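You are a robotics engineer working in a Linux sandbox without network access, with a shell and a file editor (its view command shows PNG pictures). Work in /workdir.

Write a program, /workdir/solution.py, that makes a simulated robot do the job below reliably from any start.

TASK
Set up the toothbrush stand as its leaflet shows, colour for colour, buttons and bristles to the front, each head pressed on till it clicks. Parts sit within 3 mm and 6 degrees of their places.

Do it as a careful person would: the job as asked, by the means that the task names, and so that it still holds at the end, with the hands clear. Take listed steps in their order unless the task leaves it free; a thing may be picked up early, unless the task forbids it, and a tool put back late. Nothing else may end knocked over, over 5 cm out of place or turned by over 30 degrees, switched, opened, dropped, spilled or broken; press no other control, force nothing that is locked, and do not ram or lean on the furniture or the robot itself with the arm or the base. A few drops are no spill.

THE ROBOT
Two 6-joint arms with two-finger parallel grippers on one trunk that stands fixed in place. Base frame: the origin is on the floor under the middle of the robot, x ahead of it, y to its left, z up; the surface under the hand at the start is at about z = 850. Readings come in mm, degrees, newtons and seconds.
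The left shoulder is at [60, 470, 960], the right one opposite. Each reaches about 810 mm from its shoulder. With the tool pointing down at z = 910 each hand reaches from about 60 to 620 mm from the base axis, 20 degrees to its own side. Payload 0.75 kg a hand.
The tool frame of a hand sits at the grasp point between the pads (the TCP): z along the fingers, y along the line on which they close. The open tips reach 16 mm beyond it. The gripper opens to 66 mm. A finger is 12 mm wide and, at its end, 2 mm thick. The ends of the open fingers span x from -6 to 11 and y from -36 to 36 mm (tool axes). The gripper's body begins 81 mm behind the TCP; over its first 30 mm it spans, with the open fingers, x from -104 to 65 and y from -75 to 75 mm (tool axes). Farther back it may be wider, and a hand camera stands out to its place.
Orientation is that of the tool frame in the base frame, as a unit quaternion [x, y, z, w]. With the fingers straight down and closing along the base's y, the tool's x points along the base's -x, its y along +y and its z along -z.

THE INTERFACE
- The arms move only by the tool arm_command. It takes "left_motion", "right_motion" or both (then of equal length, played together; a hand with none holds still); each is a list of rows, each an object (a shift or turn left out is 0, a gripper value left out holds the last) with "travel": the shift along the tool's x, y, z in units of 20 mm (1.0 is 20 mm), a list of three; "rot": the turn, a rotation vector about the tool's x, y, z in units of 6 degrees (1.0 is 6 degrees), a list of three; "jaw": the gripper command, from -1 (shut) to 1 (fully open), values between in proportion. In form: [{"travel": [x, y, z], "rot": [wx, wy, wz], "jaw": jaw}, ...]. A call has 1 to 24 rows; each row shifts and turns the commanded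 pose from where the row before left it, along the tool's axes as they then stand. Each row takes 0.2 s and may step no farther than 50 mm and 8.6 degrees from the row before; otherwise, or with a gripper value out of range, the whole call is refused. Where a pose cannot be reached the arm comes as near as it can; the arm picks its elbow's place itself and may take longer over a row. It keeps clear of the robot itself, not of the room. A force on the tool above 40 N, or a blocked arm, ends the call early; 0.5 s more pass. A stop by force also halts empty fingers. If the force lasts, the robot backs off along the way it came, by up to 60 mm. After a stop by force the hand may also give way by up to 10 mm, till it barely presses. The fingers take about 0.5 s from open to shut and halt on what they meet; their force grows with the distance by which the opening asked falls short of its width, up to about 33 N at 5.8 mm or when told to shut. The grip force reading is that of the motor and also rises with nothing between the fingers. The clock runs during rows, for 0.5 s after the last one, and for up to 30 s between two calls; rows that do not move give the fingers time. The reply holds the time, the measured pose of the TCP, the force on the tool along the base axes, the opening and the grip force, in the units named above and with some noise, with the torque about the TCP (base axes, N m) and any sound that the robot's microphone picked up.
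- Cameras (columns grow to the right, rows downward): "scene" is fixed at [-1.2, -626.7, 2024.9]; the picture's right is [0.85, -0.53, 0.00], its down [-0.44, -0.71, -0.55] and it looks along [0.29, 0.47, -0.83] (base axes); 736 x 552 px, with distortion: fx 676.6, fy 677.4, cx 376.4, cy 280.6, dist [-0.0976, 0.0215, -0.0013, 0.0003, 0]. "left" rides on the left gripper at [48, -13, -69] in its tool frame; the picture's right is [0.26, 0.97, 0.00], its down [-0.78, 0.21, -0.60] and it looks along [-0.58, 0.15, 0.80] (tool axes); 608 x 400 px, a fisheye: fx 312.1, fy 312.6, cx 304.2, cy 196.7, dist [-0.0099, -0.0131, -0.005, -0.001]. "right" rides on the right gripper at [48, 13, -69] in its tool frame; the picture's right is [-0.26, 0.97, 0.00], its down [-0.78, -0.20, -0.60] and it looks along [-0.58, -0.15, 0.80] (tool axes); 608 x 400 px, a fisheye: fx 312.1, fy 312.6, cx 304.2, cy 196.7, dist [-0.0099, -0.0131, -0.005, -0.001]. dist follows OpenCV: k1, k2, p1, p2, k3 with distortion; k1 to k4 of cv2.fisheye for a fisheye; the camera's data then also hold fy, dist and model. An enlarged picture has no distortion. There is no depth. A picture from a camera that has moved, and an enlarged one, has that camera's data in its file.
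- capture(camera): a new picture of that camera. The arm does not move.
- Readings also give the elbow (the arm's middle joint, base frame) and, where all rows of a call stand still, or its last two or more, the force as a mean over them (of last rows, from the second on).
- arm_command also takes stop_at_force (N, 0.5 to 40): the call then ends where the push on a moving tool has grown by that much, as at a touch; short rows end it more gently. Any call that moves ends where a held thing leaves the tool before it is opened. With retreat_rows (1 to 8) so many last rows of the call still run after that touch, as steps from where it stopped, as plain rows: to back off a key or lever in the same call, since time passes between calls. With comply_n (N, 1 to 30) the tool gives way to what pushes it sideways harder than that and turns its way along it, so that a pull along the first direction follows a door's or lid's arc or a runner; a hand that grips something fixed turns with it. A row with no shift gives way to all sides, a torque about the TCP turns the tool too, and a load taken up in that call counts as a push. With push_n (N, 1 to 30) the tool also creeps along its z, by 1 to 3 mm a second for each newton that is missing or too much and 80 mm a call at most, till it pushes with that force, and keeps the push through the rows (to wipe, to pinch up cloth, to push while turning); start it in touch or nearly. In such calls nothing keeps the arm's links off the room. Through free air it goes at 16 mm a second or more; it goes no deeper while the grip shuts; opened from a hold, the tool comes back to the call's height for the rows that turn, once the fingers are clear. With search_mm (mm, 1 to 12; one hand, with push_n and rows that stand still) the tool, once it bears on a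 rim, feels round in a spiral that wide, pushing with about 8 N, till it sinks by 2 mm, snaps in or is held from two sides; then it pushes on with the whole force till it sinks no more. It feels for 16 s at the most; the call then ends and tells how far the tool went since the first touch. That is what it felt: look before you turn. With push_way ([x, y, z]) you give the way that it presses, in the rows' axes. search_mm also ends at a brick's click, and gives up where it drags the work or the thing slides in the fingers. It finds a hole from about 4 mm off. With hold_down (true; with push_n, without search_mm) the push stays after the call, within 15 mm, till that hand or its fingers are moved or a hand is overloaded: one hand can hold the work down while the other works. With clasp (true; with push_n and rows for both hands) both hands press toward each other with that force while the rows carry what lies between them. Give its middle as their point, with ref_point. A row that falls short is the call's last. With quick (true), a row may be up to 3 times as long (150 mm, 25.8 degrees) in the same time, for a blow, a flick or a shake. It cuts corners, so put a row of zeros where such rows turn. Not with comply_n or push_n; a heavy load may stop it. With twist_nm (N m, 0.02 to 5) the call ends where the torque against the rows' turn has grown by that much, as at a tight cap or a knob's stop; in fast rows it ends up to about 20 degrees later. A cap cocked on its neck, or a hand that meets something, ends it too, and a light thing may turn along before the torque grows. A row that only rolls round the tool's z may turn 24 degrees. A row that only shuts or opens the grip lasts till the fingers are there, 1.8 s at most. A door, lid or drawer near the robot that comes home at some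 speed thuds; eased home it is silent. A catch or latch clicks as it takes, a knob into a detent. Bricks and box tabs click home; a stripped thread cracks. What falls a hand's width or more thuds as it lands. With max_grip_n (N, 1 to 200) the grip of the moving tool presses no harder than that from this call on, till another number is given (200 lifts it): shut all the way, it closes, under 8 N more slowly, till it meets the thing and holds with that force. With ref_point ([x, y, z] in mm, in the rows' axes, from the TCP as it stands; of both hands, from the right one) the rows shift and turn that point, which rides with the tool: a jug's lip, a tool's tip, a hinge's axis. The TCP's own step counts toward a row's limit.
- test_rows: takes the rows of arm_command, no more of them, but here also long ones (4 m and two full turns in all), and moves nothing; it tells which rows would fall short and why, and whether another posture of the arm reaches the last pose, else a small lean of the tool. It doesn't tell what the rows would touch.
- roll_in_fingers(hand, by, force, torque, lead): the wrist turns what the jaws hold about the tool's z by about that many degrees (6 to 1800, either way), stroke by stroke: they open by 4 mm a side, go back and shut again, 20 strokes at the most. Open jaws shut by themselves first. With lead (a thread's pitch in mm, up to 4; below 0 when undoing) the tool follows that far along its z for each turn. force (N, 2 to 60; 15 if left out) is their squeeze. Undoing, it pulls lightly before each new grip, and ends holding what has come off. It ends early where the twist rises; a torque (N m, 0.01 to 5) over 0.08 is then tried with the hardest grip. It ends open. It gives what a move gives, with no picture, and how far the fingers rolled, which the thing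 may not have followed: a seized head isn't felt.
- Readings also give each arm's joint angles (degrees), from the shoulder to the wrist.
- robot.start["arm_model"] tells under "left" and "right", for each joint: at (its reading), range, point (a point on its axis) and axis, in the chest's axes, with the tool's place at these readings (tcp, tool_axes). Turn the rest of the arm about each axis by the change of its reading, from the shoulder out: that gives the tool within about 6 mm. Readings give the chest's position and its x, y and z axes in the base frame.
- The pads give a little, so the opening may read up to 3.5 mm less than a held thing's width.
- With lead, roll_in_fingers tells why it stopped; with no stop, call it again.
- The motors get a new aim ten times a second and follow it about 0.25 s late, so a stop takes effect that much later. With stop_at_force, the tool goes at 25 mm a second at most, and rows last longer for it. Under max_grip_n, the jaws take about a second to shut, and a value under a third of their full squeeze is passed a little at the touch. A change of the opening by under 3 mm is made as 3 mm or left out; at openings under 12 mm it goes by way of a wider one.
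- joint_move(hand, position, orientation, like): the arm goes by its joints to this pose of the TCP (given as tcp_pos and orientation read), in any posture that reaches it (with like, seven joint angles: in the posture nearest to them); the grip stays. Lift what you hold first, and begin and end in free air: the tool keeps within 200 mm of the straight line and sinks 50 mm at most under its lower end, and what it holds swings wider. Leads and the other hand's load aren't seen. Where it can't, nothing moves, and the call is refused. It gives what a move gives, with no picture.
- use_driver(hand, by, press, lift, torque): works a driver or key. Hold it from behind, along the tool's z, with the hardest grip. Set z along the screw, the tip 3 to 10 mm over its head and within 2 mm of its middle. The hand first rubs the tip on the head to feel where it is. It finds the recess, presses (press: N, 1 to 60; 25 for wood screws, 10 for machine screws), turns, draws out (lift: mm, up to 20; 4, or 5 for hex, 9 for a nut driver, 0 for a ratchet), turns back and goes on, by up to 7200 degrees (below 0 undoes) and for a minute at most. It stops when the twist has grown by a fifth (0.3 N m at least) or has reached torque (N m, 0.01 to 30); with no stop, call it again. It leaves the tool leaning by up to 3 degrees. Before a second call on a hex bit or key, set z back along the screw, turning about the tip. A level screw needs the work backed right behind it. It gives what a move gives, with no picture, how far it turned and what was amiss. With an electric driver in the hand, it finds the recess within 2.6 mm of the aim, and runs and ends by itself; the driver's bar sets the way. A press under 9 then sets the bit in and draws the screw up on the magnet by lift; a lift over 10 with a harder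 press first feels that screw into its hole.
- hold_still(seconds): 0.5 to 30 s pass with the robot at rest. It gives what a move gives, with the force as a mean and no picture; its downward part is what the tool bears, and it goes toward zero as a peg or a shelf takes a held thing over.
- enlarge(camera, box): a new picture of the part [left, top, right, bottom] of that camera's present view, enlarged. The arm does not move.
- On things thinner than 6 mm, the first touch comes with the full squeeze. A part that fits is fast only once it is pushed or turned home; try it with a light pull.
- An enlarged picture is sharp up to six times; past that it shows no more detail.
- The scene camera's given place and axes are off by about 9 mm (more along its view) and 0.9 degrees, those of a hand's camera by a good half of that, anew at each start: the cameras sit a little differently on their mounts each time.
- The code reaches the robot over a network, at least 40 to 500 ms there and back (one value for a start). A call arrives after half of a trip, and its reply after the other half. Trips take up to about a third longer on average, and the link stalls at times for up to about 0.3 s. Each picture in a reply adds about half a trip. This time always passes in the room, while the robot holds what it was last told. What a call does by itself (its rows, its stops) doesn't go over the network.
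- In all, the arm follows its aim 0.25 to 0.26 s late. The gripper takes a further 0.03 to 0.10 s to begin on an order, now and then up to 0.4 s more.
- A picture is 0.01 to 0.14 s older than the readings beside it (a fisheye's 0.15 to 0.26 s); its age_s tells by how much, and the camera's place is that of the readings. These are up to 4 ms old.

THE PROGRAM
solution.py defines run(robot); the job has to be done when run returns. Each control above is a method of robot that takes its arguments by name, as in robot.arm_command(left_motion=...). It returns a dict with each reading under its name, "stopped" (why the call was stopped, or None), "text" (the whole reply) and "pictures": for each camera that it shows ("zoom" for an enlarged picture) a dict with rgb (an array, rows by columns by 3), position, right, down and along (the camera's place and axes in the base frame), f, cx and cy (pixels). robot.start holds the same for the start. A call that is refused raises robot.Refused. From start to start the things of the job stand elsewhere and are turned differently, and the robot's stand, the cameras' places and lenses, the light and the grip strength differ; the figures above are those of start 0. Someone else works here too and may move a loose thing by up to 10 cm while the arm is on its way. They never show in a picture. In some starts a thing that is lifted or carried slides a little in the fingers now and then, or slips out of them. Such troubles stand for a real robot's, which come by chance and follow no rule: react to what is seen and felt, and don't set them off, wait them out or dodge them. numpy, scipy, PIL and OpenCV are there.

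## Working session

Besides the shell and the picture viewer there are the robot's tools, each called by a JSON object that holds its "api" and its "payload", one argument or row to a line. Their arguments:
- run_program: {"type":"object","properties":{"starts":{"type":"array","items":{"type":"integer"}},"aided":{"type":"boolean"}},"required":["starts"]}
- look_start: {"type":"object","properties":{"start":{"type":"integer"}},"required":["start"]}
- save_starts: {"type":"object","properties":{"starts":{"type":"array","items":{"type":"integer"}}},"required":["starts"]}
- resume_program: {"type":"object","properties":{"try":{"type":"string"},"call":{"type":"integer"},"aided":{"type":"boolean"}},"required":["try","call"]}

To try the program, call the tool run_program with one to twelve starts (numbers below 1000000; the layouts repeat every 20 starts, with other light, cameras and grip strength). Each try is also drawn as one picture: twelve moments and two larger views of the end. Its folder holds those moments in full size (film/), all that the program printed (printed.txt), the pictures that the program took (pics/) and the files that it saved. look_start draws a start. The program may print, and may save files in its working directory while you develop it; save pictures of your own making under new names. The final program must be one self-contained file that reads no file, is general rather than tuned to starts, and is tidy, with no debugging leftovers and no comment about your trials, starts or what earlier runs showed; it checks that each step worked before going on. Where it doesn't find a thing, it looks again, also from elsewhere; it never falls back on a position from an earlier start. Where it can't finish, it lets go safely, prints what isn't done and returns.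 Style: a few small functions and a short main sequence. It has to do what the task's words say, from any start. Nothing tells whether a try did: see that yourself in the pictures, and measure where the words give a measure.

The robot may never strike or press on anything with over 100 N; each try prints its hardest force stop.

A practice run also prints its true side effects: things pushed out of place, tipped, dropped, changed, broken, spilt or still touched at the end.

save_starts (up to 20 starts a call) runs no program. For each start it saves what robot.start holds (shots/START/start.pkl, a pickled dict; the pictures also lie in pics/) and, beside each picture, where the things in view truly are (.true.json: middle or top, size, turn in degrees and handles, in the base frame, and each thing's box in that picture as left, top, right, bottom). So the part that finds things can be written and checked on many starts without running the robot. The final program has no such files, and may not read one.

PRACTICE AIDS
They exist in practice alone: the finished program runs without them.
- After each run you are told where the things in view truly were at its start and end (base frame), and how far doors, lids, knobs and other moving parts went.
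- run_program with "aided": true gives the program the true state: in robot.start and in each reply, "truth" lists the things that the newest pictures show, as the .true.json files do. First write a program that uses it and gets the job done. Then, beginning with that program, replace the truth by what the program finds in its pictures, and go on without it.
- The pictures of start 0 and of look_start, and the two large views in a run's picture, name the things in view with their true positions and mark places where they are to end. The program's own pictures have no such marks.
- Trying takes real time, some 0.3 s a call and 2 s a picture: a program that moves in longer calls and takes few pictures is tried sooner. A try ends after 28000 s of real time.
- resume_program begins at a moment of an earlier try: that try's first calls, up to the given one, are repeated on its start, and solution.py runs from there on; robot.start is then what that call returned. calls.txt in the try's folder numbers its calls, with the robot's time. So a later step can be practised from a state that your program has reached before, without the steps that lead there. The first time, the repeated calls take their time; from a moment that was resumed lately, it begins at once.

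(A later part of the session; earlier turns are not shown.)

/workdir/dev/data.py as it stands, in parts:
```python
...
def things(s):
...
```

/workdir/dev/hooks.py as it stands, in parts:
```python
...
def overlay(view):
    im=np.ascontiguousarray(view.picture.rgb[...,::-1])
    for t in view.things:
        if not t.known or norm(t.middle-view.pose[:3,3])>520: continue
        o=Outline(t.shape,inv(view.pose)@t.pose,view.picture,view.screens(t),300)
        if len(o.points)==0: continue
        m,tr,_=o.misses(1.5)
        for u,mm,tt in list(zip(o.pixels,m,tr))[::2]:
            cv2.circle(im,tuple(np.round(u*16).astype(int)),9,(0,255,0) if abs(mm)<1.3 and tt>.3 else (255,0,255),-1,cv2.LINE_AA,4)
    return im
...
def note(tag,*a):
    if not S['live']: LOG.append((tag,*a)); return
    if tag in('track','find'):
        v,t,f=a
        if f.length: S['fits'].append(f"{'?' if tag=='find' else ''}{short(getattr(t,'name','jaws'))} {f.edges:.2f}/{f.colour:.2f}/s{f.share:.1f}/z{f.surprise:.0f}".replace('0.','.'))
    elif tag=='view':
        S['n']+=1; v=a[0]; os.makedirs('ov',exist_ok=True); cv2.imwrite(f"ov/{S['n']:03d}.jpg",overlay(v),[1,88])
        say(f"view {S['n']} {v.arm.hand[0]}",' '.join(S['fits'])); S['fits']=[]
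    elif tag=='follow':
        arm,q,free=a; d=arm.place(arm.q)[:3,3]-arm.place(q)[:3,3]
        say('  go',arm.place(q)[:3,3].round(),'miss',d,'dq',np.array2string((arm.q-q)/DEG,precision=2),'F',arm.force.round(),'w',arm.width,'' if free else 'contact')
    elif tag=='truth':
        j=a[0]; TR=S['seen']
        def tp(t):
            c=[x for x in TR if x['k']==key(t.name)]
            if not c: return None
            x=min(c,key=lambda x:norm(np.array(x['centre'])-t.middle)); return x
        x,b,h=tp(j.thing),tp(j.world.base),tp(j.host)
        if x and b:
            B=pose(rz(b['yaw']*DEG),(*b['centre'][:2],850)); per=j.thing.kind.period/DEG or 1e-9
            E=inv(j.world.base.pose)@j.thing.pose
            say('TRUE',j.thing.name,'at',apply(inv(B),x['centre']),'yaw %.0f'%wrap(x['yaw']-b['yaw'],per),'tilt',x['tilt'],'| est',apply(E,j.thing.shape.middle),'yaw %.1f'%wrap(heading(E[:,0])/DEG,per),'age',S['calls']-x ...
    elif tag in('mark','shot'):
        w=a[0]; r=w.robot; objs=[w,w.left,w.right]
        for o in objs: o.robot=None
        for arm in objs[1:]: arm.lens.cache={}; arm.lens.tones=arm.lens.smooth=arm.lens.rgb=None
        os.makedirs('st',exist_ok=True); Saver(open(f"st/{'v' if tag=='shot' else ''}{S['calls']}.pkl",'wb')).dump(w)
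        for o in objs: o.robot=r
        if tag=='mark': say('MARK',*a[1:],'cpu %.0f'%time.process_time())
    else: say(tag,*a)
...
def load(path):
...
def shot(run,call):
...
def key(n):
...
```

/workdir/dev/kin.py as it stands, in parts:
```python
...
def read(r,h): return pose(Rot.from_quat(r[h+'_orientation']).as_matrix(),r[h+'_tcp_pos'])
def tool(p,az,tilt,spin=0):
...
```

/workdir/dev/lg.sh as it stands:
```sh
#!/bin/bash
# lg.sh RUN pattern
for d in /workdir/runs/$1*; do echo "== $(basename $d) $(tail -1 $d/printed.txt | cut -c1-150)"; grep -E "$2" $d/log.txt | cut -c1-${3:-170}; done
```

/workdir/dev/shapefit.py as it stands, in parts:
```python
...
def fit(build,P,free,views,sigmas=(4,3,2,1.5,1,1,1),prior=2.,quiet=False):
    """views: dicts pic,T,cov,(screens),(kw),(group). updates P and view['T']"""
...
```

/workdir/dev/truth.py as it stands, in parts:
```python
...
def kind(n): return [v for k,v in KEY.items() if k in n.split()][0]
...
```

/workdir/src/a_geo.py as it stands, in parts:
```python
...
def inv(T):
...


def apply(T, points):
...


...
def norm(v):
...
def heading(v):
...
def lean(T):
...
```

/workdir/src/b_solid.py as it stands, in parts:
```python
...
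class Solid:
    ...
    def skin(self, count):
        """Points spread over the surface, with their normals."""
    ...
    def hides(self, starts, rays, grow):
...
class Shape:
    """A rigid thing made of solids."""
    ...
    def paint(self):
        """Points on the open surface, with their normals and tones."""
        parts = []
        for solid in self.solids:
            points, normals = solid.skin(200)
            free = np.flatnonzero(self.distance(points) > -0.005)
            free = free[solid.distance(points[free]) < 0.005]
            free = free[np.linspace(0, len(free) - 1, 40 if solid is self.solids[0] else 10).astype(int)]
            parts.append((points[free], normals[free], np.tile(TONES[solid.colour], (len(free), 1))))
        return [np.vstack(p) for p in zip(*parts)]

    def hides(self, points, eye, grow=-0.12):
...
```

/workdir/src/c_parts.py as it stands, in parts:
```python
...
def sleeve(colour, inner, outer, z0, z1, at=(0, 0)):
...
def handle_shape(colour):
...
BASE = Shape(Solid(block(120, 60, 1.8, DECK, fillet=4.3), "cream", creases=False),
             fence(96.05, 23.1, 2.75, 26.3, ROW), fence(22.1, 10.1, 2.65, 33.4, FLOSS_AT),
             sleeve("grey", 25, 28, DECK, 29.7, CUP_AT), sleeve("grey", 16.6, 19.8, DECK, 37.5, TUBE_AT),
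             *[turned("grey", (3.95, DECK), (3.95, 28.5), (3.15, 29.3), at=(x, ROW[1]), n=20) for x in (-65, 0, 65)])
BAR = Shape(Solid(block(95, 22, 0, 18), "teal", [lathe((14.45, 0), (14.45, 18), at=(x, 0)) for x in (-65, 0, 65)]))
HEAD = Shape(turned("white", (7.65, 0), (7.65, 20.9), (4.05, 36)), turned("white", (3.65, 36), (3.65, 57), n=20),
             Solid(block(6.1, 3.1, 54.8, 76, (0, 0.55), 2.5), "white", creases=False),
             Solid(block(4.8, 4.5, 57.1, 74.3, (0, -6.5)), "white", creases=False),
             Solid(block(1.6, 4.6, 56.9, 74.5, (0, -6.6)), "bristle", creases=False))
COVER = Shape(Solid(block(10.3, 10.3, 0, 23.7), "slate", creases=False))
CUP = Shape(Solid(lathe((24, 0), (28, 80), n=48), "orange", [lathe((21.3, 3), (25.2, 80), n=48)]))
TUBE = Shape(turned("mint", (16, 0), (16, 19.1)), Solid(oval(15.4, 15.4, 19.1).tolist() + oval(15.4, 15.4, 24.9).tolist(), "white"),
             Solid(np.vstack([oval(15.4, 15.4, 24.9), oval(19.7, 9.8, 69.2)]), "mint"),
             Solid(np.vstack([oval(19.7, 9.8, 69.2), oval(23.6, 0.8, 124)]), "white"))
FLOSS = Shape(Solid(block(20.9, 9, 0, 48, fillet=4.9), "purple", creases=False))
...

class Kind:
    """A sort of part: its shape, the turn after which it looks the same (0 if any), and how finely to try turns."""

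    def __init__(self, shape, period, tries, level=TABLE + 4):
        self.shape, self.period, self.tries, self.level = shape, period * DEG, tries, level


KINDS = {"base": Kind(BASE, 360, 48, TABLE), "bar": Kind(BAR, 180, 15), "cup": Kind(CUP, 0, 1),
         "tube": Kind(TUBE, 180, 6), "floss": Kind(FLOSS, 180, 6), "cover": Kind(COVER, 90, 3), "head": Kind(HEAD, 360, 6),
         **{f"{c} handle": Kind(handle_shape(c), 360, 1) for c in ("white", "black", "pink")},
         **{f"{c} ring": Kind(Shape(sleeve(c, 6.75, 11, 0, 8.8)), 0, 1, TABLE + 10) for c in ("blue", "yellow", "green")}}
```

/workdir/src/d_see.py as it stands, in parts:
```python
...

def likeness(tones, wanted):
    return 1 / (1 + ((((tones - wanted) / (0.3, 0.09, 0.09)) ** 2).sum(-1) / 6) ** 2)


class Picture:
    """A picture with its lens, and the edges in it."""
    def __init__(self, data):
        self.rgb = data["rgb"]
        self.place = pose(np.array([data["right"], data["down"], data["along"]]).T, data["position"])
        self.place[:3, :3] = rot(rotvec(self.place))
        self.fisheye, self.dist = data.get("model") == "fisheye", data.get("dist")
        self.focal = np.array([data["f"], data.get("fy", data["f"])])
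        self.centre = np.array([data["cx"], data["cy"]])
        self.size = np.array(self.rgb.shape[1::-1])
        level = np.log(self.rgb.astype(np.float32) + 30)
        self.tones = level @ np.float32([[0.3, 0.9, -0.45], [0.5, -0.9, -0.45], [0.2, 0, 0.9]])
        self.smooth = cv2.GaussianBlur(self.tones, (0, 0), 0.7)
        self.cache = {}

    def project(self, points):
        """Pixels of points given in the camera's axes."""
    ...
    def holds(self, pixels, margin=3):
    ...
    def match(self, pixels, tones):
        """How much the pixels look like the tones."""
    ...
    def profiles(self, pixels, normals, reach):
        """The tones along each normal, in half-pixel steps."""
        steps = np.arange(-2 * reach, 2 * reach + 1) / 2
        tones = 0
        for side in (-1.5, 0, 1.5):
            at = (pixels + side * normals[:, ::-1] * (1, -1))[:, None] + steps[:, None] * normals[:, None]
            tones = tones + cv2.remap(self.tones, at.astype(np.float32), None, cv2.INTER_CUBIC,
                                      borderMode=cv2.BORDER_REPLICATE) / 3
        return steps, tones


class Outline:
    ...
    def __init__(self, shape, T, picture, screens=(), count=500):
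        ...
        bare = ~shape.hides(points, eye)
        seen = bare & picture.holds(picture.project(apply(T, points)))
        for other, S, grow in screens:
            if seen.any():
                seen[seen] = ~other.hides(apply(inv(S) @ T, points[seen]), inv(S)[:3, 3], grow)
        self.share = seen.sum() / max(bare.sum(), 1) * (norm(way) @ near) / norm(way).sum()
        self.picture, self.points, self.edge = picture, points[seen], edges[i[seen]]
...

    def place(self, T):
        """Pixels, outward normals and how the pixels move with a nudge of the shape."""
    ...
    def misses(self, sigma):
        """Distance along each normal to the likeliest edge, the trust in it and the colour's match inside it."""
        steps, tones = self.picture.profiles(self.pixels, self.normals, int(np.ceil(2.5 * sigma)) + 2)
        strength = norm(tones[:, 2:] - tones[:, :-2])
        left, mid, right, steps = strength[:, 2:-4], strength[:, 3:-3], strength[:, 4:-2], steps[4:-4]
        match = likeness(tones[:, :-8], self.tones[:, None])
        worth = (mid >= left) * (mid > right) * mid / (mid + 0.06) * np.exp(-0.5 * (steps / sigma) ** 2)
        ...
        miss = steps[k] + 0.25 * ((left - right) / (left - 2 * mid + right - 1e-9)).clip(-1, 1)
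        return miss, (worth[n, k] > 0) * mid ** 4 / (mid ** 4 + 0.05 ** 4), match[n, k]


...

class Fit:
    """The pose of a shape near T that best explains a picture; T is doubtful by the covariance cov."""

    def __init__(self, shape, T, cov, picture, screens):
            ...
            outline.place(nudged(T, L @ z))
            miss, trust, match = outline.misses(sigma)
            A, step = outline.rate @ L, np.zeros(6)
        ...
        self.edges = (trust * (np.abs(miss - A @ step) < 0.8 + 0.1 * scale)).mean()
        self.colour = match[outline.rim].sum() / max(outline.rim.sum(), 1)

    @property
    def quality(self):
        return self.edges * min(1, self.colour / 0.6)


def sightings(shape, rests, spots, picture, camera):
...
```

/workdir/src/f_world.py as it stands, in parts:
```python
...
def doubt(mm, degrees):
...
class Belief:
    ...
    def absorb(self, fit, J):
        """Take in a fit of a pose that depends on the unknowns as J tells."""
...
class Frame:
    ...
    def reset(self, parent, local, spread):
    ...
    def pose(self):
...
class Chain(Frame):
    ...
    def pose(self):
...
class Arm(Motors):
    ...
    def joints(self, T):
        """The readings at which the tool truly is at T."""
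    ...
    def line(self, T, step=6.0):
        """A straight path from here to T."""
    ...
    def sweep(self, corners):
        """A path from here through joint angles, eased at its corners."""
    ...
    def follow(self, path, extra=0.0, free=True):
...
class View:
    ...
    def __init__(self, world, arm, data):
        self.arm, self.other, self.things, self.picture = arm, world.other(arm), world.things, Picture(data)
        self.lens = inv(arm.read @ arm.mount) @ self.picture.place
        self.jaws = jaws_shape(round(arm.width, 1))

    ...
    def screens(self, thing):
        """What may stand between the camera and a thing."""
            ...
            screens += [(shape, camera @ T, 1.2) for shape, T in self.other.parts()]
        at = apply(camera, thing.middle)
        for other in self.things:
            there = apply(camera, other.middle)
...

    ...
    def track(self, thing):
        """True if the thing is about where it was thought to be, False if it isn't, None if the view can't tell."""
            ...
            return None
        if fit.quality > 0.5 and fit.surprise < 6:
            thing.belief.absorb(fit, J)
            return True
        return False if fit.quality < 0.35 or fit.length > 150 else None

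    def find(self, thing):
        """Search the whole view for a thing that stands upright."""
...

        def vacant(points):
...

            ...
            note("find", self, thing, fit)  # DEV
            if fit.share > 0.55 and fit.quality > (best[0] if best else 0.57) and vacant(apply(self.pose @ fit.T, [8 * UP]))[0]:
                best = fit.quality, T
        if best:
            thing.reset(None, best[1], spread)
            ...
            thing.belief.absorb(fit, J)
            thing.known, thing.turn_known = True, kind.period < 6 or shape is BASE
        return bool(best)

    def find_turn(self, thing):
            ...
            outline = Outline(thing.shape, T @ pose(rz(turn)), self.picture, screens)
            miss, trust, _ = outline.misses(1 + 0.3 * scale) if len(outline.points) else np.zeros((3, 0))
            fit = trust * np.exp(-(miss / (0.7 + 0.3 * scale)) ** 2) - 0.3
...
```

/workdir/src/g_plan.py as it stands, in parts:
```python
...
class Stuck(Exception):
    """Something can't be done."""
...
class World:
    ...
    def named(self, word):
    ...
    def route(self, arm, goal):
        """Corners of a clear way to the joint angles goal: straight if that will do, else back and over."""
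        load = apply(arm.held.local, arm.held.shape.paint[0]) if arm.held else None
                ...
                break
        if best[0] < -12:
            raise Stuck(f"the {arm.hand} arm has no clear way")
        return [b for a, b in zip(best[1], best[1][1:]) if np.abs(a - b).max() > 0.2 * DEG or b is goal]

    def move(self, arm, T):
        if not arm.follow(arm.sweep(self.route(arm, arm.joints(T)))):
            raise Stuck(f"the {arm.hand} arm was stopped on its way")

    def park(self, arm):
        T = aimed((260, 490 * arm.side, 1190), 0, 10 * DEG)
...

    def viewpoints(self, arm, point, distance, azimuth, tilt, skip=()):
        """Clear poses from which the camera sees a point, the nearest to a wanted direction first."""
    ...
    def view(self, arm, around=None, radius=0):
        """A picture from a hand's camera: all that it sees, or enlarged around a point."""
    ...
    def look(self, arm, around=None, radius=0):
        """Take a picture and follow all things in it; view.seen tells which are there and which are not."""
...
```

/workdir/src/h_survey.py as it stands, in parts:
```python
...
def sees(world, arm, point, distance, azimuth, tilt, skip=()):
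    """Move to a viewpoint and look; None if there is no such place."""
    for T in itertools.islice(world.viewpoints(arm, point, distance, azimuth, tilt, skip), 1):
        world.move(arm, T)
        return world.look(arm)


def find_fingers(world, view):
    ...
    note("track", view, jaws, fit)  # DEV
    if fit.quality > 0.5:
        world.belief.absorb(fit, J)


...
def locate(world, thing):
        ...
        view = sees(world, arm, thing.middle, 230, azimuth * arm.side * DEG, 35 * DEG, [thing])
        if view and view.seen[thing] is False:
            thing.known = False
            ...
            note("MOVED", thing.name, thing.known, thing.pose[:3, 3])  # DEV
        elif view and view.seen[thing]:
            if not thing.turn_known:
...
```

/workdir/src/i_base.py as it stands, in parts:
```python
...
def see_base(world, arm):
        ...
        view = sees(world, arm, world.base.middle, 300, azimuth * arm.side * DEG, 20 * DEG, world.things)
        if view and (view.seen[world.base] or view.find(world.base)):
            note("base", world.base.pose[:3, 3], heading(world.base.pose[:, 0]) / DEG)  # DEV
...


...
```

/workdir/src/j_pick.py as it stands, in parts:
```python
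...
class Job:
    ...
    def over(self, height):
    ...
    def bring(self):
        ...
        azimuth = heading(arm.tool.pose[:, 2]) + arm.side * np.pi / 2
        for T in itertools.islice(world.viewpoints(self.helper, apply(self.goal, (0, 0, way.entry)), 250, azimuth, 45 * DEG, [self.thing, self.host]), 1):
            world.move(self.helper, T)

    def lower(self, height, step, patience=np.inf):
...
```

```bash
cd /workdir; cat dev/fake.py dev/data.py; cp -r src tmp/src_ctx7; export OMP_NUM_THREADS=1 OPENBLAS_NUM_THREADS=1
cat > tmp/s6.py <<'E'
"edge share of true candidates and others, refit from stored poses"
import sys; sys.path[:0]=['/workdir/dev']
from fake import *
import pickle,collections,glob,os
R=pickle.load(open('tmp/a.pkl','rb'))+pickle.load(open('tmp/b.pkl','rb'))
by=collections.defaultdict(list)
for r in R: by[r['s'],r['c']].append(r)
out=[]
for (s,c),rs in by.items():
    w,v=hooks.shot(f'040_start{s}',c); v.track(w.base)
    for u in w.things[1:]: u.known=False
    for r in rs:
        t=next(t for t in w.things if hooks.key(t.name)==r['k'])
        W=v.pose@r['T']; t.reset(None,W,doubt((2,2,1.5),(.2,.2,5)))
        f,_=v.fit(t)
        if f.length: out.append(dict(r,e2=f.edges,c2=f.colour))
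pickle.dump(out,open('tmp/e.pkl','wb'))
for k in sorted({r['k'] for r in out}):
    a=[r for r in out if r['k']==k and r['d']<12 and r['share']>.7]; b=[r for r in out if r['k']==k and r['d']>25 and r['share']>.55]
    P=lambda x,key,q:np.round(np.percentile([r[key] for r in x],q)*100).astype(int) if x else ''
    print(f'{k:7}',len(a),'edges',P(a,'e2',(0,10,50)),'col',P(a,'c2',(0,10,50)),'| false',len(b),P(b,'e2',(50,90,100)),P(b,'c2',(50,90,100)))
E
time python tmp/s6.py
```

```text
"a world laid out from the truth"
import sys; sys.path[:0]=['/workdir/dev','/workdir/src']
import hooks
from k_main import *
from data import things
def fake(s):
    w=hooks.load('/workdir/runs/023_start4/st/91.pkl'); w.fixtures=[]
    for arm in(w.left,w.right): arm.chain.errors*=0; arm.tool.local=np.eye(4)
    for t in w.things: t.known=False
    for k,T in things(s):
        n=k+' handle' if k in('white','black','pink') else k+' ring' if k in('blue','green','yellow') else k
        t=next(t for t in w.things if t.name==n and not t.known); t.reset(None,T,doubt(1,1)); t.known=True
    furnish(w); return w
"survey data with calibrated cameras"
import sys,pickle,glob,json; sys.path[:0]=['/workdir/dev','/workdir/src']
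from shapefit import *; from c_parts import *; from truth import layout; from mont import mont
SHAPES=dict(base=BASE,bar=BAR,head=HEAD,cover=COVER,cup=CUP,tube=TUBE,floss=FLOSS,**{k:handle_shape(k) for k in('white','black','pink')},**{k:Shape(sleeve(k,6.75,11,0,8.8)) for k in('blue','green','yellow')})
def survey(s): return pickle.load(open(glob.glob(f'/workdir/runs/01[34]_start{s}/D.pkl')[0],'rb'))
def things(s):
    L=layout(s); out=[]
    if s==0: L['blue']=[pose(p=(464,200,861))]
    if s==8: L['yellow']=[pose(p=(516,366,861))]
    for k,l in L.items():
        for T in l: out.append((k,T@shift(y=dict(head=1.7,white=.4,black=.4,pink=.4).get(k,0))))
    hs=sorted([T for k,T in out if k=='head'],key=lambda T:-T[1,3])
    if len(hs)==2: out.append(('head',pose(hs[1][:3,:3]@rz(25*DEG),2*hs[1][:3,3]-hs[0][:3,3])))
    return out
def loadpic(f):
    d=json.load(open(f[:-4]+'.json')); d['rgb']=cv2.imread(f)[...,::-1].copy(); return Picture(d)
MOUNT=dict(left=pose(rot([-.544,-.4184,1.265]),[47.9,-12.8,-69.5]),right=pose(rot([-.4484,-.5828,1.759]),[47.8,12.5,-68.8]))
bar     38 edges [55 59 81] col [40 58 85] | false 74 [41 61 81] [37 62 78]
black   48 edges [48 55 75] col [55 58 69] | false 31 [38 59 88] [50 72 74]
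blue    42 edges [51 62 79] col [33 39 64] | false 8 [38 41 42] [25 28 28]
cover   113 edges [32 79 94] col [38 63 75] | false 109 [54 69 81] [31 49 86]
cup     116 edges [51 66 82] col [19 37 50] | false 29 [29 44 52] [13 24 38]
floss   52 edges [29 73 98] col [50 63 79] | false 46 [46 63 74] [ 6 36 51]
green   31 edges [44 58 89] col [34 41 67] | false 0  
head    81 edges [60 70 84] col [65 70 87] | false 138 [43 54 68] [74 87 95]
pink    38 edges [49 63 74] col [46 68 81] | false 169 [33 49 89] [34 52 82]
tube    57 edges [26 57 69] col [48 53 71] | false 44 [41 50 63] [34 47 52]
white   45 edges [34 55 70] col [63 78 86] | false 154 [40 68 86] [71 90 95]
yellow  25 edges [35 68 81] col [18 28 46] | false 28 [29 51 58] [44 73 88]
real	0m42.915s
user	0m40.696s
sys	0m2.106s
```

```bash
cd /workdir; export OMP_NUM_THREADS=1 OPENBLAS_NUM_THREADS=1
python - <<'E'
import re
s=open('src/d_see.py').read()
s=s.replace('''def likeness(tones, wanted):''','''OPPONENTS = np.float32([[0.3, 0.9, -0.45], [0.5, -0.9, -0.45], [0.2, 0, 0.9]])


def likeness(tones, wanted):''')
s=s.replace('''        level = np.log(self.rgb.astype(np.float32) + 30)
        self.tones = level @ np.float32([[0.3, 0.9, -0.45], [0.5, -0.9, -0.45], [0.2, 0, 0.9]])
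''','''        self.light = self.rgb.astype(np.float32) + 30
        self.tones = np.log(self.light) @ OPPONENTS
''')
s=s.replace('''        """The tones along each normal, in half-pixel steps."""
        steps = np.arange(-2 * reach, 2 * reach + 1) / 2
        tones = 0
        for side in (-1.5, 0, 1.5):
            at = (pixels + side * normals[:, ::-1] * (1, -1))[:, None] + steps[:, None] * normals[:, None]
            tones = tones + cv2.remap(self.tones, at.astype(np.float32), None, cv2.INTER_CUBIC,
                                      borderMode=cv2.BORDER_REPLICATE) / 3
        return steps, tones
''','''        """The light along each normal, in half-pixel steps."""
        steps = np.arange(-2 * reach, 2 * reach + 1) / 2
        light = 0
        for side in (-1.5, 0, 1.5):
            at = (pixels + side * normals[:, ::-1] * (1, -1))[:, None] + steps[:, None] * normals[:, None]
            light = light + cv2.remap(self.light, at.astype(np.float32), None, cv2.INTER_CUBIC, borderMode=cv2.BORDER_REPLICATE) / 3
        return steps, light.clip(20)
''')
s=s.replace('''        """Distance along each normal to the likeliest edge, the trust in it and the colour's match inside it."""
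        steps, tones = self.picture.profiles(self.pixels, self.normals, int(np.ceil(2.5 * sigma)) + 2)
        strength = norm(tones[:, 2:] - tones[:, :-2])
''','''        """Distance along each normal to the likeliest edge, and the trust in it."""
        steps, light = self.picture.profiles(self.pixels, self.normals, int(np.ceil(2.5 * sigma)) + 2)
        strength = norm((light[:, 2:] - light[:, :-2]) / light.mean(1, keepdims=True) @ OPPONENTS)
''')
s=s.replace("match = likeness(tones[:, :-8], self.tones[:, None])","match = likeness(np.log(light[:, :-8]) @ OPPONENTS, self.tones[:, None])")
s=s.replace("(mid ** 4 + 0.05 ** 4), match[n, k]","(mid ** 4 + 0.05 ** 4)")
s=s.replace("miss, trust, match = outline.misses(sigma)","miss, trust = outline.misses(sigma)")
s=s.replace('''        self.colour = match[outline.rim].sum() / max(outline.rim.sum(), 1)
''','''        self.colour = colouring(shape, self.T, picture, screens)
''')
s=s.replace('''class Fit:''','''def in_sight(points, T, picture, screens):
    """Which points of a thing at T lie in the picture and behind none of the screens."""
    seen = picture.holds(picture.project(apply(T, points)))
    for other, S, grow in screens:
        if seen.any():
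            seen[seen] = ~other.hides(apply(inv(S) @ T, points[seen]), inv(S)[:3, 3], grow)
    return seen


def colouring(shape, T, picture, screens):
    """How well the picture shows the colours of a shape's faces."""
    (points, normals, tones), eye = shape.paint, inv(T)[:3, 3]
    facing = (((eye - points) * normals).sum(1) / norm(eye - points)).clip(0)
    weights = facing * ~shape.hides(points, eye) * in_sight(points, T, picture, screens)
    return (weights @ picture.match(picture.project(apply(T, points)), tones) + 0.25) / (weights.sum() + 0.5)


class Fit:''')
s=s.replace('''        seen = bare & picture.holds(picture.project(apply(T, points)))
        for other, S, grow in screens:
            if seen.any():
                seen[seen] = ~other.hides(apply(inv(S) @ T, points[seen]), inv(S)[:3, 3], grow)
''','''        seen = bare & in_sight(points, T, picture, screens)
''')
open('src/d_see.py','w').write(s)
s=open('src/b_solid.py').read()
s=s.replace("        for solid in self.solids:\n            points, normals = solid.skin(200)","        for solid in filter(lambda s: s.colour, self.solids):\n            points, normals = solid.skin(200)")
open('src/b_solid.py','w').write(s)
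s=open('src/f_world.py').read()
s=s.replace("miss, trust, _ = outline.misses(1 + 0.3 * scale) if len(outline.points) else np.zeros((3, 0))","miss, trust = outline.misses(1 + 0.3 * scale) if len(outline.points) else np.zeros((2, 0))")
open('src/f_world.py','w').write(s)
s=open('dev/hooks.py').read()
s=s.replace("m,tr,_=o.misses(1.5)","m,tr=o.misses(1.5)").replace("arm.lens.tones=arm.lens.smooth","arm.lens.light=arm.lens.tones=arm.lens.smooth")
open('dev/hooks.py','w').write(s)
E
time python tmp/s6.py
```

```text
bar     38 edges [74 79 95] col [38 72 84] | false 74 [49 61 80] [44 69 76]
black   48 edges [63 68 80] col [58 67 73] | false 31 [37 64 88] [56 72 77]
blue    42 edges [61 81 92] col [13 25 51] | false 8 [34 39 39] [27 31 32]
cover   113 edges [29 76 94] col [20 57 67] | false 109 [53 68 79] [30 52 80]
cup     116 edges [80 86 95] col [29 64 76] | false 29 [29 44 52] [22 40 43]
floss   52 edges [31 72 98] col [46 60 77] | false 46 [46 63 75] [18 37 63]
green   31 edges [36 78 92] col [20 30 47] | false 0  
head    81 edges [62 73 86] col [59 66 78] | false 138 [43 53 65] [66 83 92]
pink    38 edges [60 67 75] col [58 68 77] | false 169 [33 49 88] [37 52 80]
tube    57 edges [33 63 87] col [31 42 53] | false 43 [42 50 63] [27 37 48]
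white   45 edges [42 65 71] col [67 74 83] | false 154 [39 72 87] [64 86 96]
yellow  25 edges [35 79 88] col [16 25 39] | false 28 [28 51 59] [44 71 81]
real	0m44.825s
user	0m42.526s
sys	0m2.216s
```

```bash
cd /workdir; export OMP_NUM_THREADS=1 OPENBLAS_NUM_THREADS=1
cat > tmp/s7.py <<'E'
import pickle,numpy as np,cv2
R=pickle.load(open('tmp/e.pkl','rb')); ks=sorted({r['k'] for r in R}); ims=[]
for k in ks:
    im=np.full((260,260,3),255,np.uint8)
    for g in (.2,.4,.6,.8): cv2.line(im,(int(g*250),0),(int(g*250),260),(220,)*3); cv2.line(im,(0,int(255-g*250)),(260,int(255-g*250)),(220,)*3)
    for r in R:
        if r['k']!=k or r['share']<.55 or 12<r['d']<25: continue
        cv2.circle(im,(int(r['e2']*250),int(255-r['c2']*250)),3 if r['score']>.84 else 1,(0,150,0) if r['d']<12 else (0,0,255),1)
    cv2.putText(im,k,(5,250),0,.6,(0,0,0)); cv2.rectangle(im,(0,0),(259,259),0); ims.append(im)
cv2.imwrite('tmp/m.png',np.vstack([np.hstack(ims[i:i+4]) for i in range(0,12,4)]))
E
python tmp/s7.py
```

```text
(no output)
```

View /workdir/tmp/m.png

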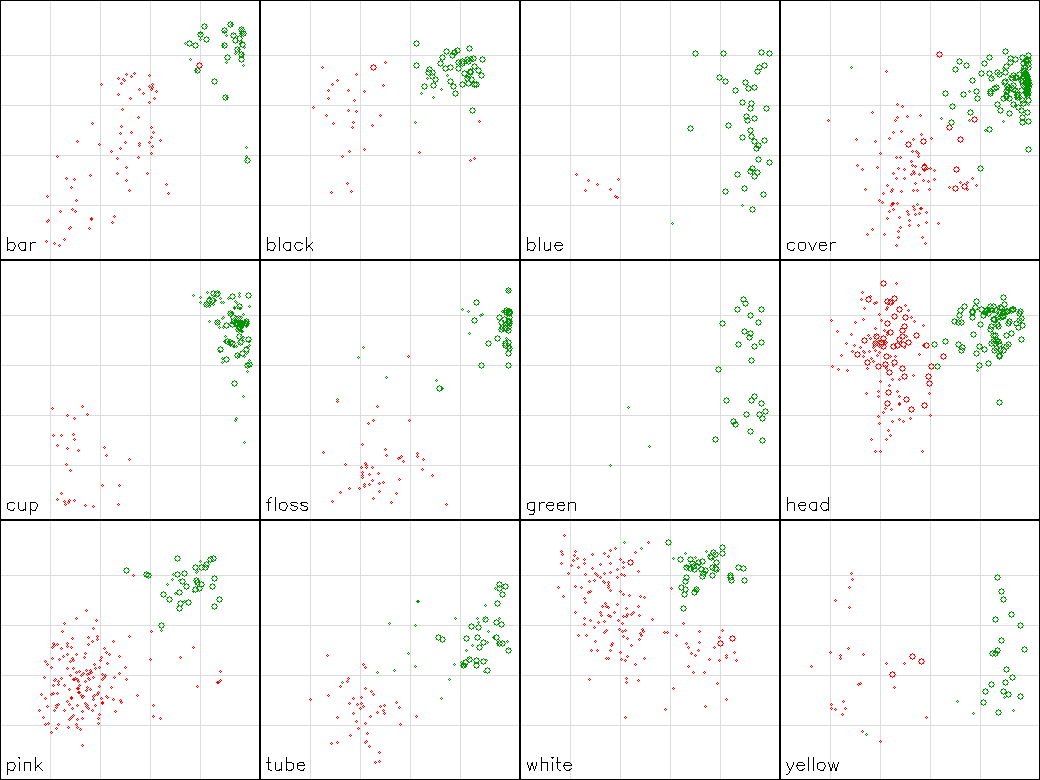

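```bash
cd /workdir; export OMP_NUM_THREADS=1 OPENBLAS_NUM_THREADS=1
python - <<'E'
s=open('src/d_see.py').read()
s=s.replace('''
    @property
    def quality(self):
        return self.edges * min(1, self.colour / 0.6)
''','')
open('src/d_see.py','w').write(s)
s=open('src/c_parts.py').read()
s=s[:s.index('class Kind:')]+'''class Kind:
    """A sort of part: its shape, the turn after which it looks the same (0 if any), how many turns to try in a search,
    and how well its colours have to show."""

    def __init__(self, shape, period, tries, tint=0.35, level=TABLE + 4):
        self.shape, self.period, self.tries, self.tint, self.level = shape, period * DEG, tries, tint, level


KINDS = {"base": Kind(BASE, 360, 48, level=TABLE), "bar": Kind(BAR, 180, 15), "cup": Kind(CUP, 0, 1),
         "tube": Kind(TUBE, 180, 6), "floss": Kind(FLOSS, 180, 6, 0.5), "cover": Kind(COVER, 90, 3, 0.54), "head": Kind(HEAD, 360, 6, 0.55),
         **{f"{c} handle": Kind(handle_shape(c), 360, 1, 0.6) for c in ("white", "black", "pink")},
         **{f"{c} ring": Kind(Shape(sleeve(c, 6.75, 11, 0, 8.8)), 0, 1, 0.16, TABLE + 10) for c in ("blue", "yellow", "green")}}
'''
open('src/c_parts.py','w').write(s)
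s=open('src/f_world.py').read()
s=s.replace('''        if fit.quality > 0.5 and fit.surprise < 6:
            thing.belief.absorb(fit, J)
            return True
        return False if fit.quality < 0.35 or fit.length > 150 else None
''','''        if fit.edges > 0.55 and fit.colour > thing.kind.tint / 2 and fit.surprise < 6:
            thing.belief.absorb(fit, J)
            return True
        return False if fit.edges < 0.4 or fit.length > 150 else None
''')
s=s.replace('''            if fit.share > 0.55 and fit.quality > (best[0] if best else 0.57) and vacant(apply(self.pose @ fit.T, [8 * UP]))[0]:
                best = fit.quality, T
''','''            likely = fit.share > 0.55 and fit.edges > 0.67 and fit.colour > kind.tint
            if likely and vacant(apply(self.pose @ fit.T, [8 * UP]))[0] and (not best or fit.edges + fit.colour > best[0]):
                best = fit.edges + fit.colour, T
''')
open('src/f_world.py','w').write(s)
s=open('src/h_survey.py').read()
s=s.replace("if fit.quality > 0.5:","if fit.edges > 0.55:")
open('src/h_survey.py','w').write(s)
E
grep -n quality src/*.py dev/*.py
(python tmp/s1.py "040_start2*,040_start30" all v > tmp/o1.txt &  python tmp/s1.py "040_start3[1569]" all v > tmp/o2.txt; wait); cat tmp/o1.txt tmp/o2.txt | cut -c1-200
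```

```text
miss 22 9 cover true 0.91 0.91*:0.93/0.49 0.72:0.55/0.26 0.53:0.50/0.27 0.38:0.42/0.27
miss 22 30 white true 0.92 0.92*:0.61/0.86 0.69:0.29/0.79 0.65:0.21/0.86 0.63:0.78/0.52
miss 24 39 white true 0.88 0.91:0.81/0.53 0.88*:0.47/0.73 0.84:0.72/0.58 0.69:0.18/0.76
miss 24 41 black true 0.85 0.85*:0.64/0.70 0.69:0.00/0.00 0.65:0.00/0.00 0.64:0.00/0.00
miss 24 43 pink true 0.55 0.68:0.24/0.57 0.55*:0.67/0.57 0.55:0.18/0.44 0.53:0.44/0.49
miss 27 22 black true 0.97 0.97*:0.62/0.78 0.85:0.63/0.76 0.77:0.39/0.68 0.73:0.38/0.72
miss 30 13 tube true 0.78 0.78*:0.75/0.32
miss 30 35 blue true -9.00
{'cup': '17/17 f0 4s', 'tube': '15/16 f0 5s', 'floss': '14/14 f0 7s', 'head': '39/39 f0 62s', 'cover': '40/41 f0 16s', 'bar': '8/8 f0 7s', 'white': '14/16 f0 5s', 'black': '13/15 f0 3s', 'pink': '10/1
miss 31 37 yellow true -9.00
miss 31 48 white true 0.98 0.98*:0.63/0.75 0.80:0.76/0.46 0.76:0.83/0.29 0.65:0.40/0.60
miss 31 48 black true 0.97 0.97*:0.82/0.58 0.70:0.00/0.00 0.69:0.00/0.00 0.68:0.00/0.00
miss 31 50 yellow true -9.00
miss 35 16 head true 0.98 0.98*:0.66/0.82 0.92:0.40/0.82 0.89:0.54/0.59 0.85:0.38/0.64
miss 35 18 cup true 0.73 0.73*:0.97/0.29
miss 36 15 cover true 1.02 1.02*:0.97/0.53 0.61:0.53/0.13 0.58:0.79/0.46 0.51:0.85/0.25
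miss 36 34 white true 0.91 0.91*:0.66/0.84 0.78:0.41/0.72 0.75:0.00/0.00 0.71:0.00/0.00
miss 39 18 blue true -9.00
miss 39 26 black true 0.92 0.92*:0.55/0.75 0.81:0.00/0.00 0.72:0.00/0.00 0.71:0.26/0.18
miss 39 28 white true 0.95 0.95*:0.62/0.83 0.71:0.73/0.41 0.65:0.17/0.88 0.64:0.17/0.88
miss 39 28 black true 0.92 0.92*:0.64/0.72 0.80:0.00/0.00 0.73:0.00/0.00 0.67:0.28/0.54
miss 39 30 black true 0.86 0.86*:0.66/0.67 0.82:0.00/0.00 0.80:0.00/0.00 0.73:0.00/0.00
miss 39 30 pink true 0.93 0.93*:0.61/0.81 0.67:0.44/0.67 0.65:0.30/0.32 0.64:0.35/0.48
miss 39 34 white true 0.92 0.92*:0.61/0.90 0.75:0.27/0.80 0.70:0.33/0.75 0.68:0.22/0.90
miss 39 36 white true 0.99 0.99*:0.67/0.75 0.70:0.42/0.75 0.70:0.86/0.27 0.67:0.33/0.65
miss 39 38 black true 0.89 0.89*:0.66/0.73 0.79:0.00/0.00 0.78:0.00/0.00 0.77:0.00/0.00
miss 39 38 yellow true -9.00
{'cup': '17/18 f0 4s', 'tube': '12/12 f0 5s', 'floss': '15/15 f0 7s', 'head': '36/37 f0 53s', 'cover': '53/54 f0 16s', 'bar': '8/8 f0 8s', 'white': '14/19 f0 7s', 'black': '20/25 f0 5s', 'pink': '13/1
```

```bash
cd /workdir; export OMP_NUM_THREADS=1 OPENBLAS_NUM_THREADS=1
python - <<'E'
s=open('src/c_parts.py').read()
s=s[:s.index('class Kind:')]+'''class Kind:
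    """A sort of part: its shape, the turn after which it looks the same (0 if any), how many turns a search tries,
    and how well its edges and colours have to show for a find."""

    def __init__(self, shape, period, tries, edges, colour, level=TABLE + 4):
        self.shape, self.period, self.tries = shape, period * DEG, tries
        self.edges, self.colour, self.level = edges, colour, level


KINDS = {"base": Kind(BASE, 360, 48, 0.62, 0.4, TABLE), "bar": Kind(BAR, 180, 15, 0.72, 0.35),
         "cup": Kind(CUP, 0, 1, 0.7, 0.25), "tube": Kind(TUBE, 180, 6, 0.68, 0.3), "floss": Kind(FLOSS, 180, 6, 0.7, 0.45),
         "cover": Kind(COVER, 90, 3, 0.76, 0.48), "head": Kind(HEAD, 360, 6, 0.67, 0.55),
         **{f"{c} handle": Kind(handle_shape(c), 360, 1, 0.55, 0.6) for c in ("white", "black", "pink")},
         **{f"{c} ring": Kind(Shape(sleeve(c, 6.75, 11, 0, 8.8)), 0, 1, 0.68, 0.16, TABLE + 10) for c in ("blue", "yellow", "green")}}
'''
open('src/c_parts.py','w').write(s)
s=open('src/f_world.py').read()
s=s.replace("fit.edges > 0.55 and fit.colour > thing.kind.tint / 2","fit.edges > 0.54 and fit.colour > thing.kind.colour / 2")
s=s.replace("fit.edges > 0.67 and fit.colour > kind.tint","fit.edges > kind.edges and fit.colour > kind.colour")
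s=s.replace('''        self.arm, self.other, self.things, self.picture = arm, world.other(arm), world.things, Picture(data)
''','''        self.arm, self.other, self.things, self.fixtures = arm, world.other(arm), world.things, world.fixtures
        self.picture = Picture(data)
''')
s=s.replace('''        at = apply(camera, thing.middle)
        for other in self.things:''','''        screens += [(shape, camera @ T, 0) for shape, T in self.fixtures if norm(T[:3, 3] - thing.pose[:3, 3]) < 30]
        at = apply(camera, thing.middle)
        for other in self.things:''')
open('src/f_world.py','w').write(s)
s=open('src/g_plan.py').read()
s=s.replace('''        """Corners of a clear way to the joint angles goal: straight if that will do, else back and over."""''','''        """Corners of a clear way to the joint angles goal, if any: straight if that will do, else back and over."""''')
s=s.replace('''        if best[0] < -12:
            raise Stuck(f"the {arm.hand} arm has no clear way")
        return [b for a, b in zip(best[1], best[1][1:]) if np.abs(a - b).max() > 0.2 * DEG or b is goal]

    def move(self, arm, T):
        if not arm.follow(arm.sweep(self.route(arm, arm.joints(T)))):
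            raise Stuck(f"the {arm.hand} arm was stopped on its way")
''','''        if best[0] > -12:
            return [b for a, b in zip(best[1], best[1][1:]) if np.abs(a - b).max() > 0.2 * DEG or b is goal]

    def move(self, arm, *poses):
        """Go to the first of the poses to which there is a clear way."""
        corners = next(filter(None, (self.route(arm, arm.joints(T)) for T in poses)), None)
        if not corners:
            raise Stuck(f"the {arm.hand} arm has no clear way")
        if not arm.follow(arm.sweep(corners)):
            raise Stuck(f"the {arm.hand} arm was stopped on its way")
''')
open('src/g_plan.py','w').write(s)
E
dev/lg.sh 040 "FAIL|Stuck|Lost" 200 | head -30; grep -n "go\b" runs/040_start36/log.txt | tail -5; tail -22 runs/040_start36/log.txt | cut -c1-220
```

```text
== 040_start22 FAIL Stuck("the bar can't be put in its place")
[195] FAIL Traceback (most recent call last):
    raise Stuck(f"the {word} can't be put in its place")
g_plan.Stuck: the bar can't be put in its place
== 040_start24 FAIL Stuck('not all handles and heads are to be seen')
[44] FAIL Traceback (most recent call last):
    raise Stuck("not all handles and heads are to be seen")
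g_plan.Stuck: not all handles and heads are to be seen
== 040_start27 FAIL Stuck("the black handle isn't clearly to be seen")
[248] FAIL Traceback (most recent call last):
    raise Stuck(f"the {thing.name} isn't clearly to be seen")
g_plan.Stuck: the black handle isn't clearly to be seen
== 040_start30 FAIL Stuck('not all handles and heads are to be seen')
[42] FAIL Traceback (most recent call last):
    raise Stuck("not all handles and heads are to be seen")
g_plan.Stuck: not all handles and heads are to be seen
== 040_start31 FAIL Stuck('not all handles and heads are to be seen')
[53] FAIL Traceback (most recent call last):
    raise Stuck("not all handles and heads are to be seen")
g_plan.Stuck: not all handles and heads are to be seen
== 040_start35 FAIL Stuck('not all handles and heads are to be seen')
[43] FAIL Traceback (most recent call last):
    raise Stuck("not all handles and heads are to be seen")
g_plan.Stuck: not all handles and heads are to be seen
== 040_start36 FAIL Stuck('the right arm has no clear way')
[180] FAIL Traceback (most recent call last):
    raise Stuck(f"the {arm.hand} arm has no clear way")
g_plan.Stuck: the right arm has no clear way
== 040_start39 FAIL Stuck('not all handles and heads are to be seen')
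[41] FAIL Traceback (most recent call last):
189:[171]   go [397. 406. 950.] miss [ 0.1 -0.5 -0.7] dq [ 0.09  0.24  0.08 -0.39  0.09 -0.06] F [ 4.  2. -1.] w 42.0 
191:[173]   go [392. 389. 934.] miss [ 0.2 -1.2 -0.3] dq [-0.21  0.14 -0.12 -0.03  0.04 -0.27] F [ 3.  0. -0.] w 42.0 
193:[175]   go [387. 373. 920.] miss [-0.3  0.8 -0.1] dq [ 0.03 -0.07 -0.02  0.29  0.    0.02] F [2. 0. 2.] w 42.0 
195:[177]   go [387. 373. 955.] miss [-0.3 -0.7 -2.2] dq [-0.01  0.23  0.32 -0.28 -0.3   0.  ] F [-1. -0. -5.] w 26.5 
199:[180]   go [348. -26. 979.] miss [1.8 0.7 0.1] dq [ 0.16 -0.03  0.02  0.02 -0.16  0.15] F [ 0. -1.  1.] w 26.5 
  File "solution.py", line 8, in run
    look_around(w); set_up(w)
                    ~~~~~~^^^
  File "/workdir/src/k_main.py", line 83, in set_up
    put(world, f"{colour} handle", bar, shift(x))
    ~~~^^^^^^^^^^^^^^^^^^^^^^^^^^^^^^^^^^^^^^^^^^
  File "/workdir/src/k_main.py", line 48, in put
    job.carry()
    ~~~~~~~~~^^
  File "/workdir/src/j_pick.py", line 242, in carry
    self.bring()
    ~~~~~~~~~~^^
  File "/workdir/src/j_pick.py", line 149, in bring
    world.move(self.helper, T)
    ~~~~~~~~~~^^^^^^^^^^^^^^^^
  File "/workdir/src/g_plan.py", line 93, in move
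    if not arm.follow(arm.sweep(self.route(arm, arm.joints(T)))):
                                ~~~~~~~~~~^^^^^^^^^^^^^^^^^^^^
  File "/workdir/src/g_plan.py", line 89, in route
    raise Stuck(f"the {arm.hand} arm has no clear way")
g_plan.Stuck: the right arm has no clear way
```

```bash
cd /workdir; export OMP_NUM_THREADS=1 OPENBLAS_NUM_THREADS=1
ls runs/040_start36/st | grep v17; cat > tmp/t1.py <<'E'
import sys; sys.path[:0]=['/workdir/dev']
from fake import *
import pickle
w=hooks.load('runs/040_start36/st/v178.pkl')
L=[]; f=open('runs/040_start36/log.pkl','rb')
try:
    while 1: L.append(pickle.load(f))
except EOFError: pass
w.left.note(L[-1][2]); w.right.note(L[-1][2])
arm=w.left; print(arm.tool.pose, w.right.tool.pose[:3,3], arm.held.name)
bar=w.named('bar')[0]; az=heading(arm.tool.pose[:,2])+np.pi/2; print(az/DEG)
for T in itertools.islice(w.viewpoints(w.right,apply(bar.pose,(65,0,18)),250,az,45*DEG,[arm.held,bar]),8):
    print(T[:3,3],heading(T[:,2])/DEG,180-lean(T)/DEG, w.route(w.right,w.right.joints(T)) is not None)
E
python tmp/t1.py
```

```text
v17.pkl
v172.pkl
v174.pkl
v178.pkl
[[  0.25   0.92  -0.3  353.02]
 [  0.58  -0.39  -0.72 -21.47]
 [ -0.78   0.    -0.63 981.18]
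 [  0.     0.     0.     1.  ]] [ 260.37 -490.15 1190.49] pink handle
-22.84517962098783
[224.25  18.29 999.71] -22.84517962098783 45.0 False
[218.27 -16.26 999.71] -7.845179620987832 45.0 True
[ 243.77   10.07 1021.25] -22.845179620987828 35.00000000000003 False
[208.49  24.93 974.81] -22.84517962098783 54.999999999999986 False
[ 239.24  -19.15 1021.25] -7.84517962098783 35.00000000000003 True
[201.32 -13.93 974.81] -7.845179620987832 54.999999999999986 True
[221.42 -51.18 999.71] 7.154820379012167 45.0 True
[ 242.43  -48.55 1021.25] 7.154820379012167 35.00000000000003 True
```

```bash
cd /workdir; export OMP_NUM_THREADS=1 OPENBLAS_NUM_THREADS=1
python - <<'E'
s=open('src/g_plan.py').read()
a=s.index('    def move(self, arm, *poses):'); b=s.index('    def park(self')
s=s[:a]+'''    def visit(self, arm, poses):
        """Go to the first of the poses to which there is a clear way; false if there is none."""
        corners = next(filter(None, (self.route(arm, arm.joints(T)) for T in itertools.islice(poses, 12))), None)
        if corners and not arm.follow(arm.sweep(corners)):
            raise Stuck(f"the {arm.hand} arm was stopped on its way")
        return bool(corners)

    def move(self, arm, T):
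        if not self.visit(arm, [T]):
            raise Stuck(f"the {arm.hand} arm has no clear way")

'''+s[b:]
open('src/g_plan.py','w').write(s)
s=open('src/h_survey.py').read()
s=s.replace('''    """Move to a viewpoint and look; None if there is no such place."""
    for T in itertools.islice(world.viewpoints(arm, point, distance, azimuth, tilt, skip), 1):
        world.move(arm, T)
        return world.look(arm)
''','''    world.visit(arm, world.viewpoints(arm, point, distance, azimuth, tilt, skip))
    return world.look(arm)
''')
s=s.replace("if view and view.seen[thing] is False","if view.seen[thing] is False").replace("elif view and view.seen[thing]:","elif view.seen[thing]:")
open('src/h_survey.py','w').write(s)
s=open('src/i_base.py').read()
s=s.replace("if view and (view.seen[world.base] or view.find(world.base)):","if view.seen[world.base] or view.find(world.base):")
open('src/i_base.py','w').write(s)
s=open('src/j_pick.py').read()
s=s.replace('''        for T in itertools.islice(world.viewpoints(self.helper, apply(self.goal, (0, 0, way.entry)), 250, azimuth, 45 * DEG, [self.thing, self.host]), 1):
            world.move(self.helper, T)
''','''        mouth = apply(self.goal, way.entry * UP)
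        world.visit(self.helper, world.viewpoints(self.helper, mouth, 250, azimuth, 45 * DEG, [self.thing, self.host]))
''')
open('src/j_pick.py','w').write(s)
s=open('src/f_world.py').read()
s=s.replace("thing.known, thing.turn_known = True, kind.period < 6 or shape is BASE","thing.known, thing.turn_known = True, kind.period < 6 and shape is not TUBE or shape is BASE")
open('src/f_world.py','w').write(s)
E
grep -n "turn " runs/040_start*/log.txt | cut -c1-150 | head -20; dev/lg.sh 040_start27 "black|blacH" 260 | tail -22
```

```text
runs/040_start27/log.txt:153:[139] turn pink handle 0.0 15.203600990404292 2.0370032456223472
runs/040_start27/log.txt:198:[186] turn white handle 0.0 7.509415664384963 2.2637712748415186
runs/040_start27/log.txt:244:[236] turn black handle 330.0 9.372181500029013 4.483216158265587
runs/040_start27/log.txt:248:[239] turn black handle 330.0 12.437846442846952 2.924647132012595
runs/040_start36/log.txt:187:[168] turn pink handle 0.0 11.62755370091626 2.8200605257351983
[145] view 47 l base .84/.78/s.2/z0 whitH .69/.80/s.5/z0 blacH .74/.71/s.3/z1 pinkH .82/.63/s.9/z1 blueR .70/.63/s.7/z1 yellR .91/.15/s1.0/z4 greeR .76/.56/s1.0/z0
[151] view 48 l base .68/.87/s.7/z1 bar .86/.53/s.3/z1 whitH .80/.61/s.2/z1 blacH .62/.36/s.2/z0 pinkH .88/.51/s.6/z1 blueR .75/.58/s.4/z0 yellR .88/.16/s1.0/z4 greeR .97/.52/s1.0/z0
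[157] view 50 r base .89/.81/s.5/z2 bar .99/.55/s.8/z1 blacH .83/.65/s.7/z1 pinkH .92/.87/s.9/z4 tube .85/.80/s.7/z1 cup .73/.69/s.3/z1 head .89/.96/s1.0/z2 head .90/.83/s1.0/z1 head .94/.87/s1.0/z1 flos .96/.59/s1.0/z0 cove .93/.61/s1.0/z1 cove .97/.78/s.7/z0
[185] view 58 l whitH .83/.92/s.9/z2 blacH .76/.48/s.8/z1 blueR .86/.77/s1.0/z1 yellR .69/.33/s1.0/z1
[186] view 59 l whitH .78/.81/s1.0/z2 blacH .79/.29/s.8/z2 blueR .92/.80/s1.0/z3 yellR .92/.51/s1.0/z1 greeR .84/.03/s.1/z0
[190] view 60 l whitH .79/.81/s1.0/z1 base .75/.82/s.8/z1 bar .91/.62/s.8/z1 whitH .70/.95/s.7/z3 blacH .57/.76/s.6/z1 pinkH .95/.95/s.2/z0 blueR .74/.30/s.8/z1 yellR 1.00/.93/s.1/z1 greeR .76/.33/s.9/z1
[192] view 61 l base .79/.78/s.8/z1 bar .91/.60/s.8/z1 whitH .75/.92/s.7/z1 blacH .67/.77/s.5/z1 pinkH .97/.94/s.2/z0 blueR .67/.32/s.7/z1 yellR 1.00/.94/s.2/z1 greeR .88/.36/s1.0/z1
[199] view 62 l base .82/.77/s.7/z1 bar .93/.70/s.8/z1 whitH .85/.71/s.6/z2 blacH .78/.67/s.2/z1 pinkH .97/.88/s.4/z0 blueR .77/.36/s.6/z1
[205] view 64 r base .88/.84/s.6/z2 bar .98/.58/s.7/z1 whitH .74/.89/s.9/z4 blacH .60/.49/s.6/z1 pinkH .80/.92/s.3/z0 tube .89/.81/s.8/z1 cup .75/.90/s.9/z1 head .88/.91/s1.0/z1 head .89/.84/s1.0/z0 head .96/.83/s1.0/z0 flos 1.00/.73/s1.0/z0 cove 1.00/.59/s.5/
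[235] view 72 l bar .98/.42/s.1/z1 whitH .85/.94/s.8/z1 blacH .67/.57/s.9/z2 blueR .87/.09/s.2/z0 yellR .92/.30/s1.0/z0 greeR .82/.81/s1.0/z1
[236] view 73 l blacH .66/.38/s1.0/z2 blueR .79/.52/s.2/z0 greeR .91/.81/s1.0/z4
[236] turn black handle 330.0 9.372181500029013 4.483216158265587
[238] view 74 l base .80/.84/s.6/z1 bar .93/.60/s.5/z2 whitH .94/.93/s.5/z1 blacH .83/.46/s.9/z2 pinkH .90/.84/s.2/z0 blueR .84/.53/s1.0/z0 yellR .93/.64/s1.0/z2 greeR .87/.79/s1.0/z1
[239] view 75 l base .97/.68/s.1/z2 bar .93/.74/s.1/z2 whitH .99/.94/s.1/z3 blacH .74/.32/s1.0/z2 blueR .93/.53/s1.0/z3 greeR .91/.81/s.4/z2
[239] turn black handle 330.0 12.437846442846952 2.924647132012595
[242] view 76 l blacH .80/.36/s1.0/z2 whitH .76/.88/s.2/z1 blacH .58/.49/s.9/z2 blueR .82/.69/s1.0/z1 yellR .53/.23/s1.0/z1 greeR .80/.39/s.7/z0
[242] MOVED black handle True [482.2 195.5 851.5]
[245] view 77 l ?blacH .79/.50/s.9/z3 ?blacH .32/.47/s1.0/z3 ?blacH .35/.46/s1.0/z2 ?blacH .44/.59/s1.0/z9 base .80/.74/s.8/z1 bar .90/.65/s.4/z1 whitH .92/.98/s.2/z0 blacH .79/.55/s.9/z6 blueR .79/.47/s1.0/z1 greeR .90/.66/s1.0/z1
[245] MOVED black handle True [479.  185.  851.5]
[248] view 78 l ?blacH .17/.59/s.9/z1 ?blacH .81/.49/s.9/z2 ?blacH .14/.07/s.3/z1 whitH .99/.61/s.0/z0 blacH .49/.50/s1.0/z5 blueR .89/.43/s1.0/z2 greeR .97/.39/s.4/z0
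[248] MOVED black handle True [481.7 199.6 851.1]
g_plan.Stuck: the black handle isn't clearly to be seen
```

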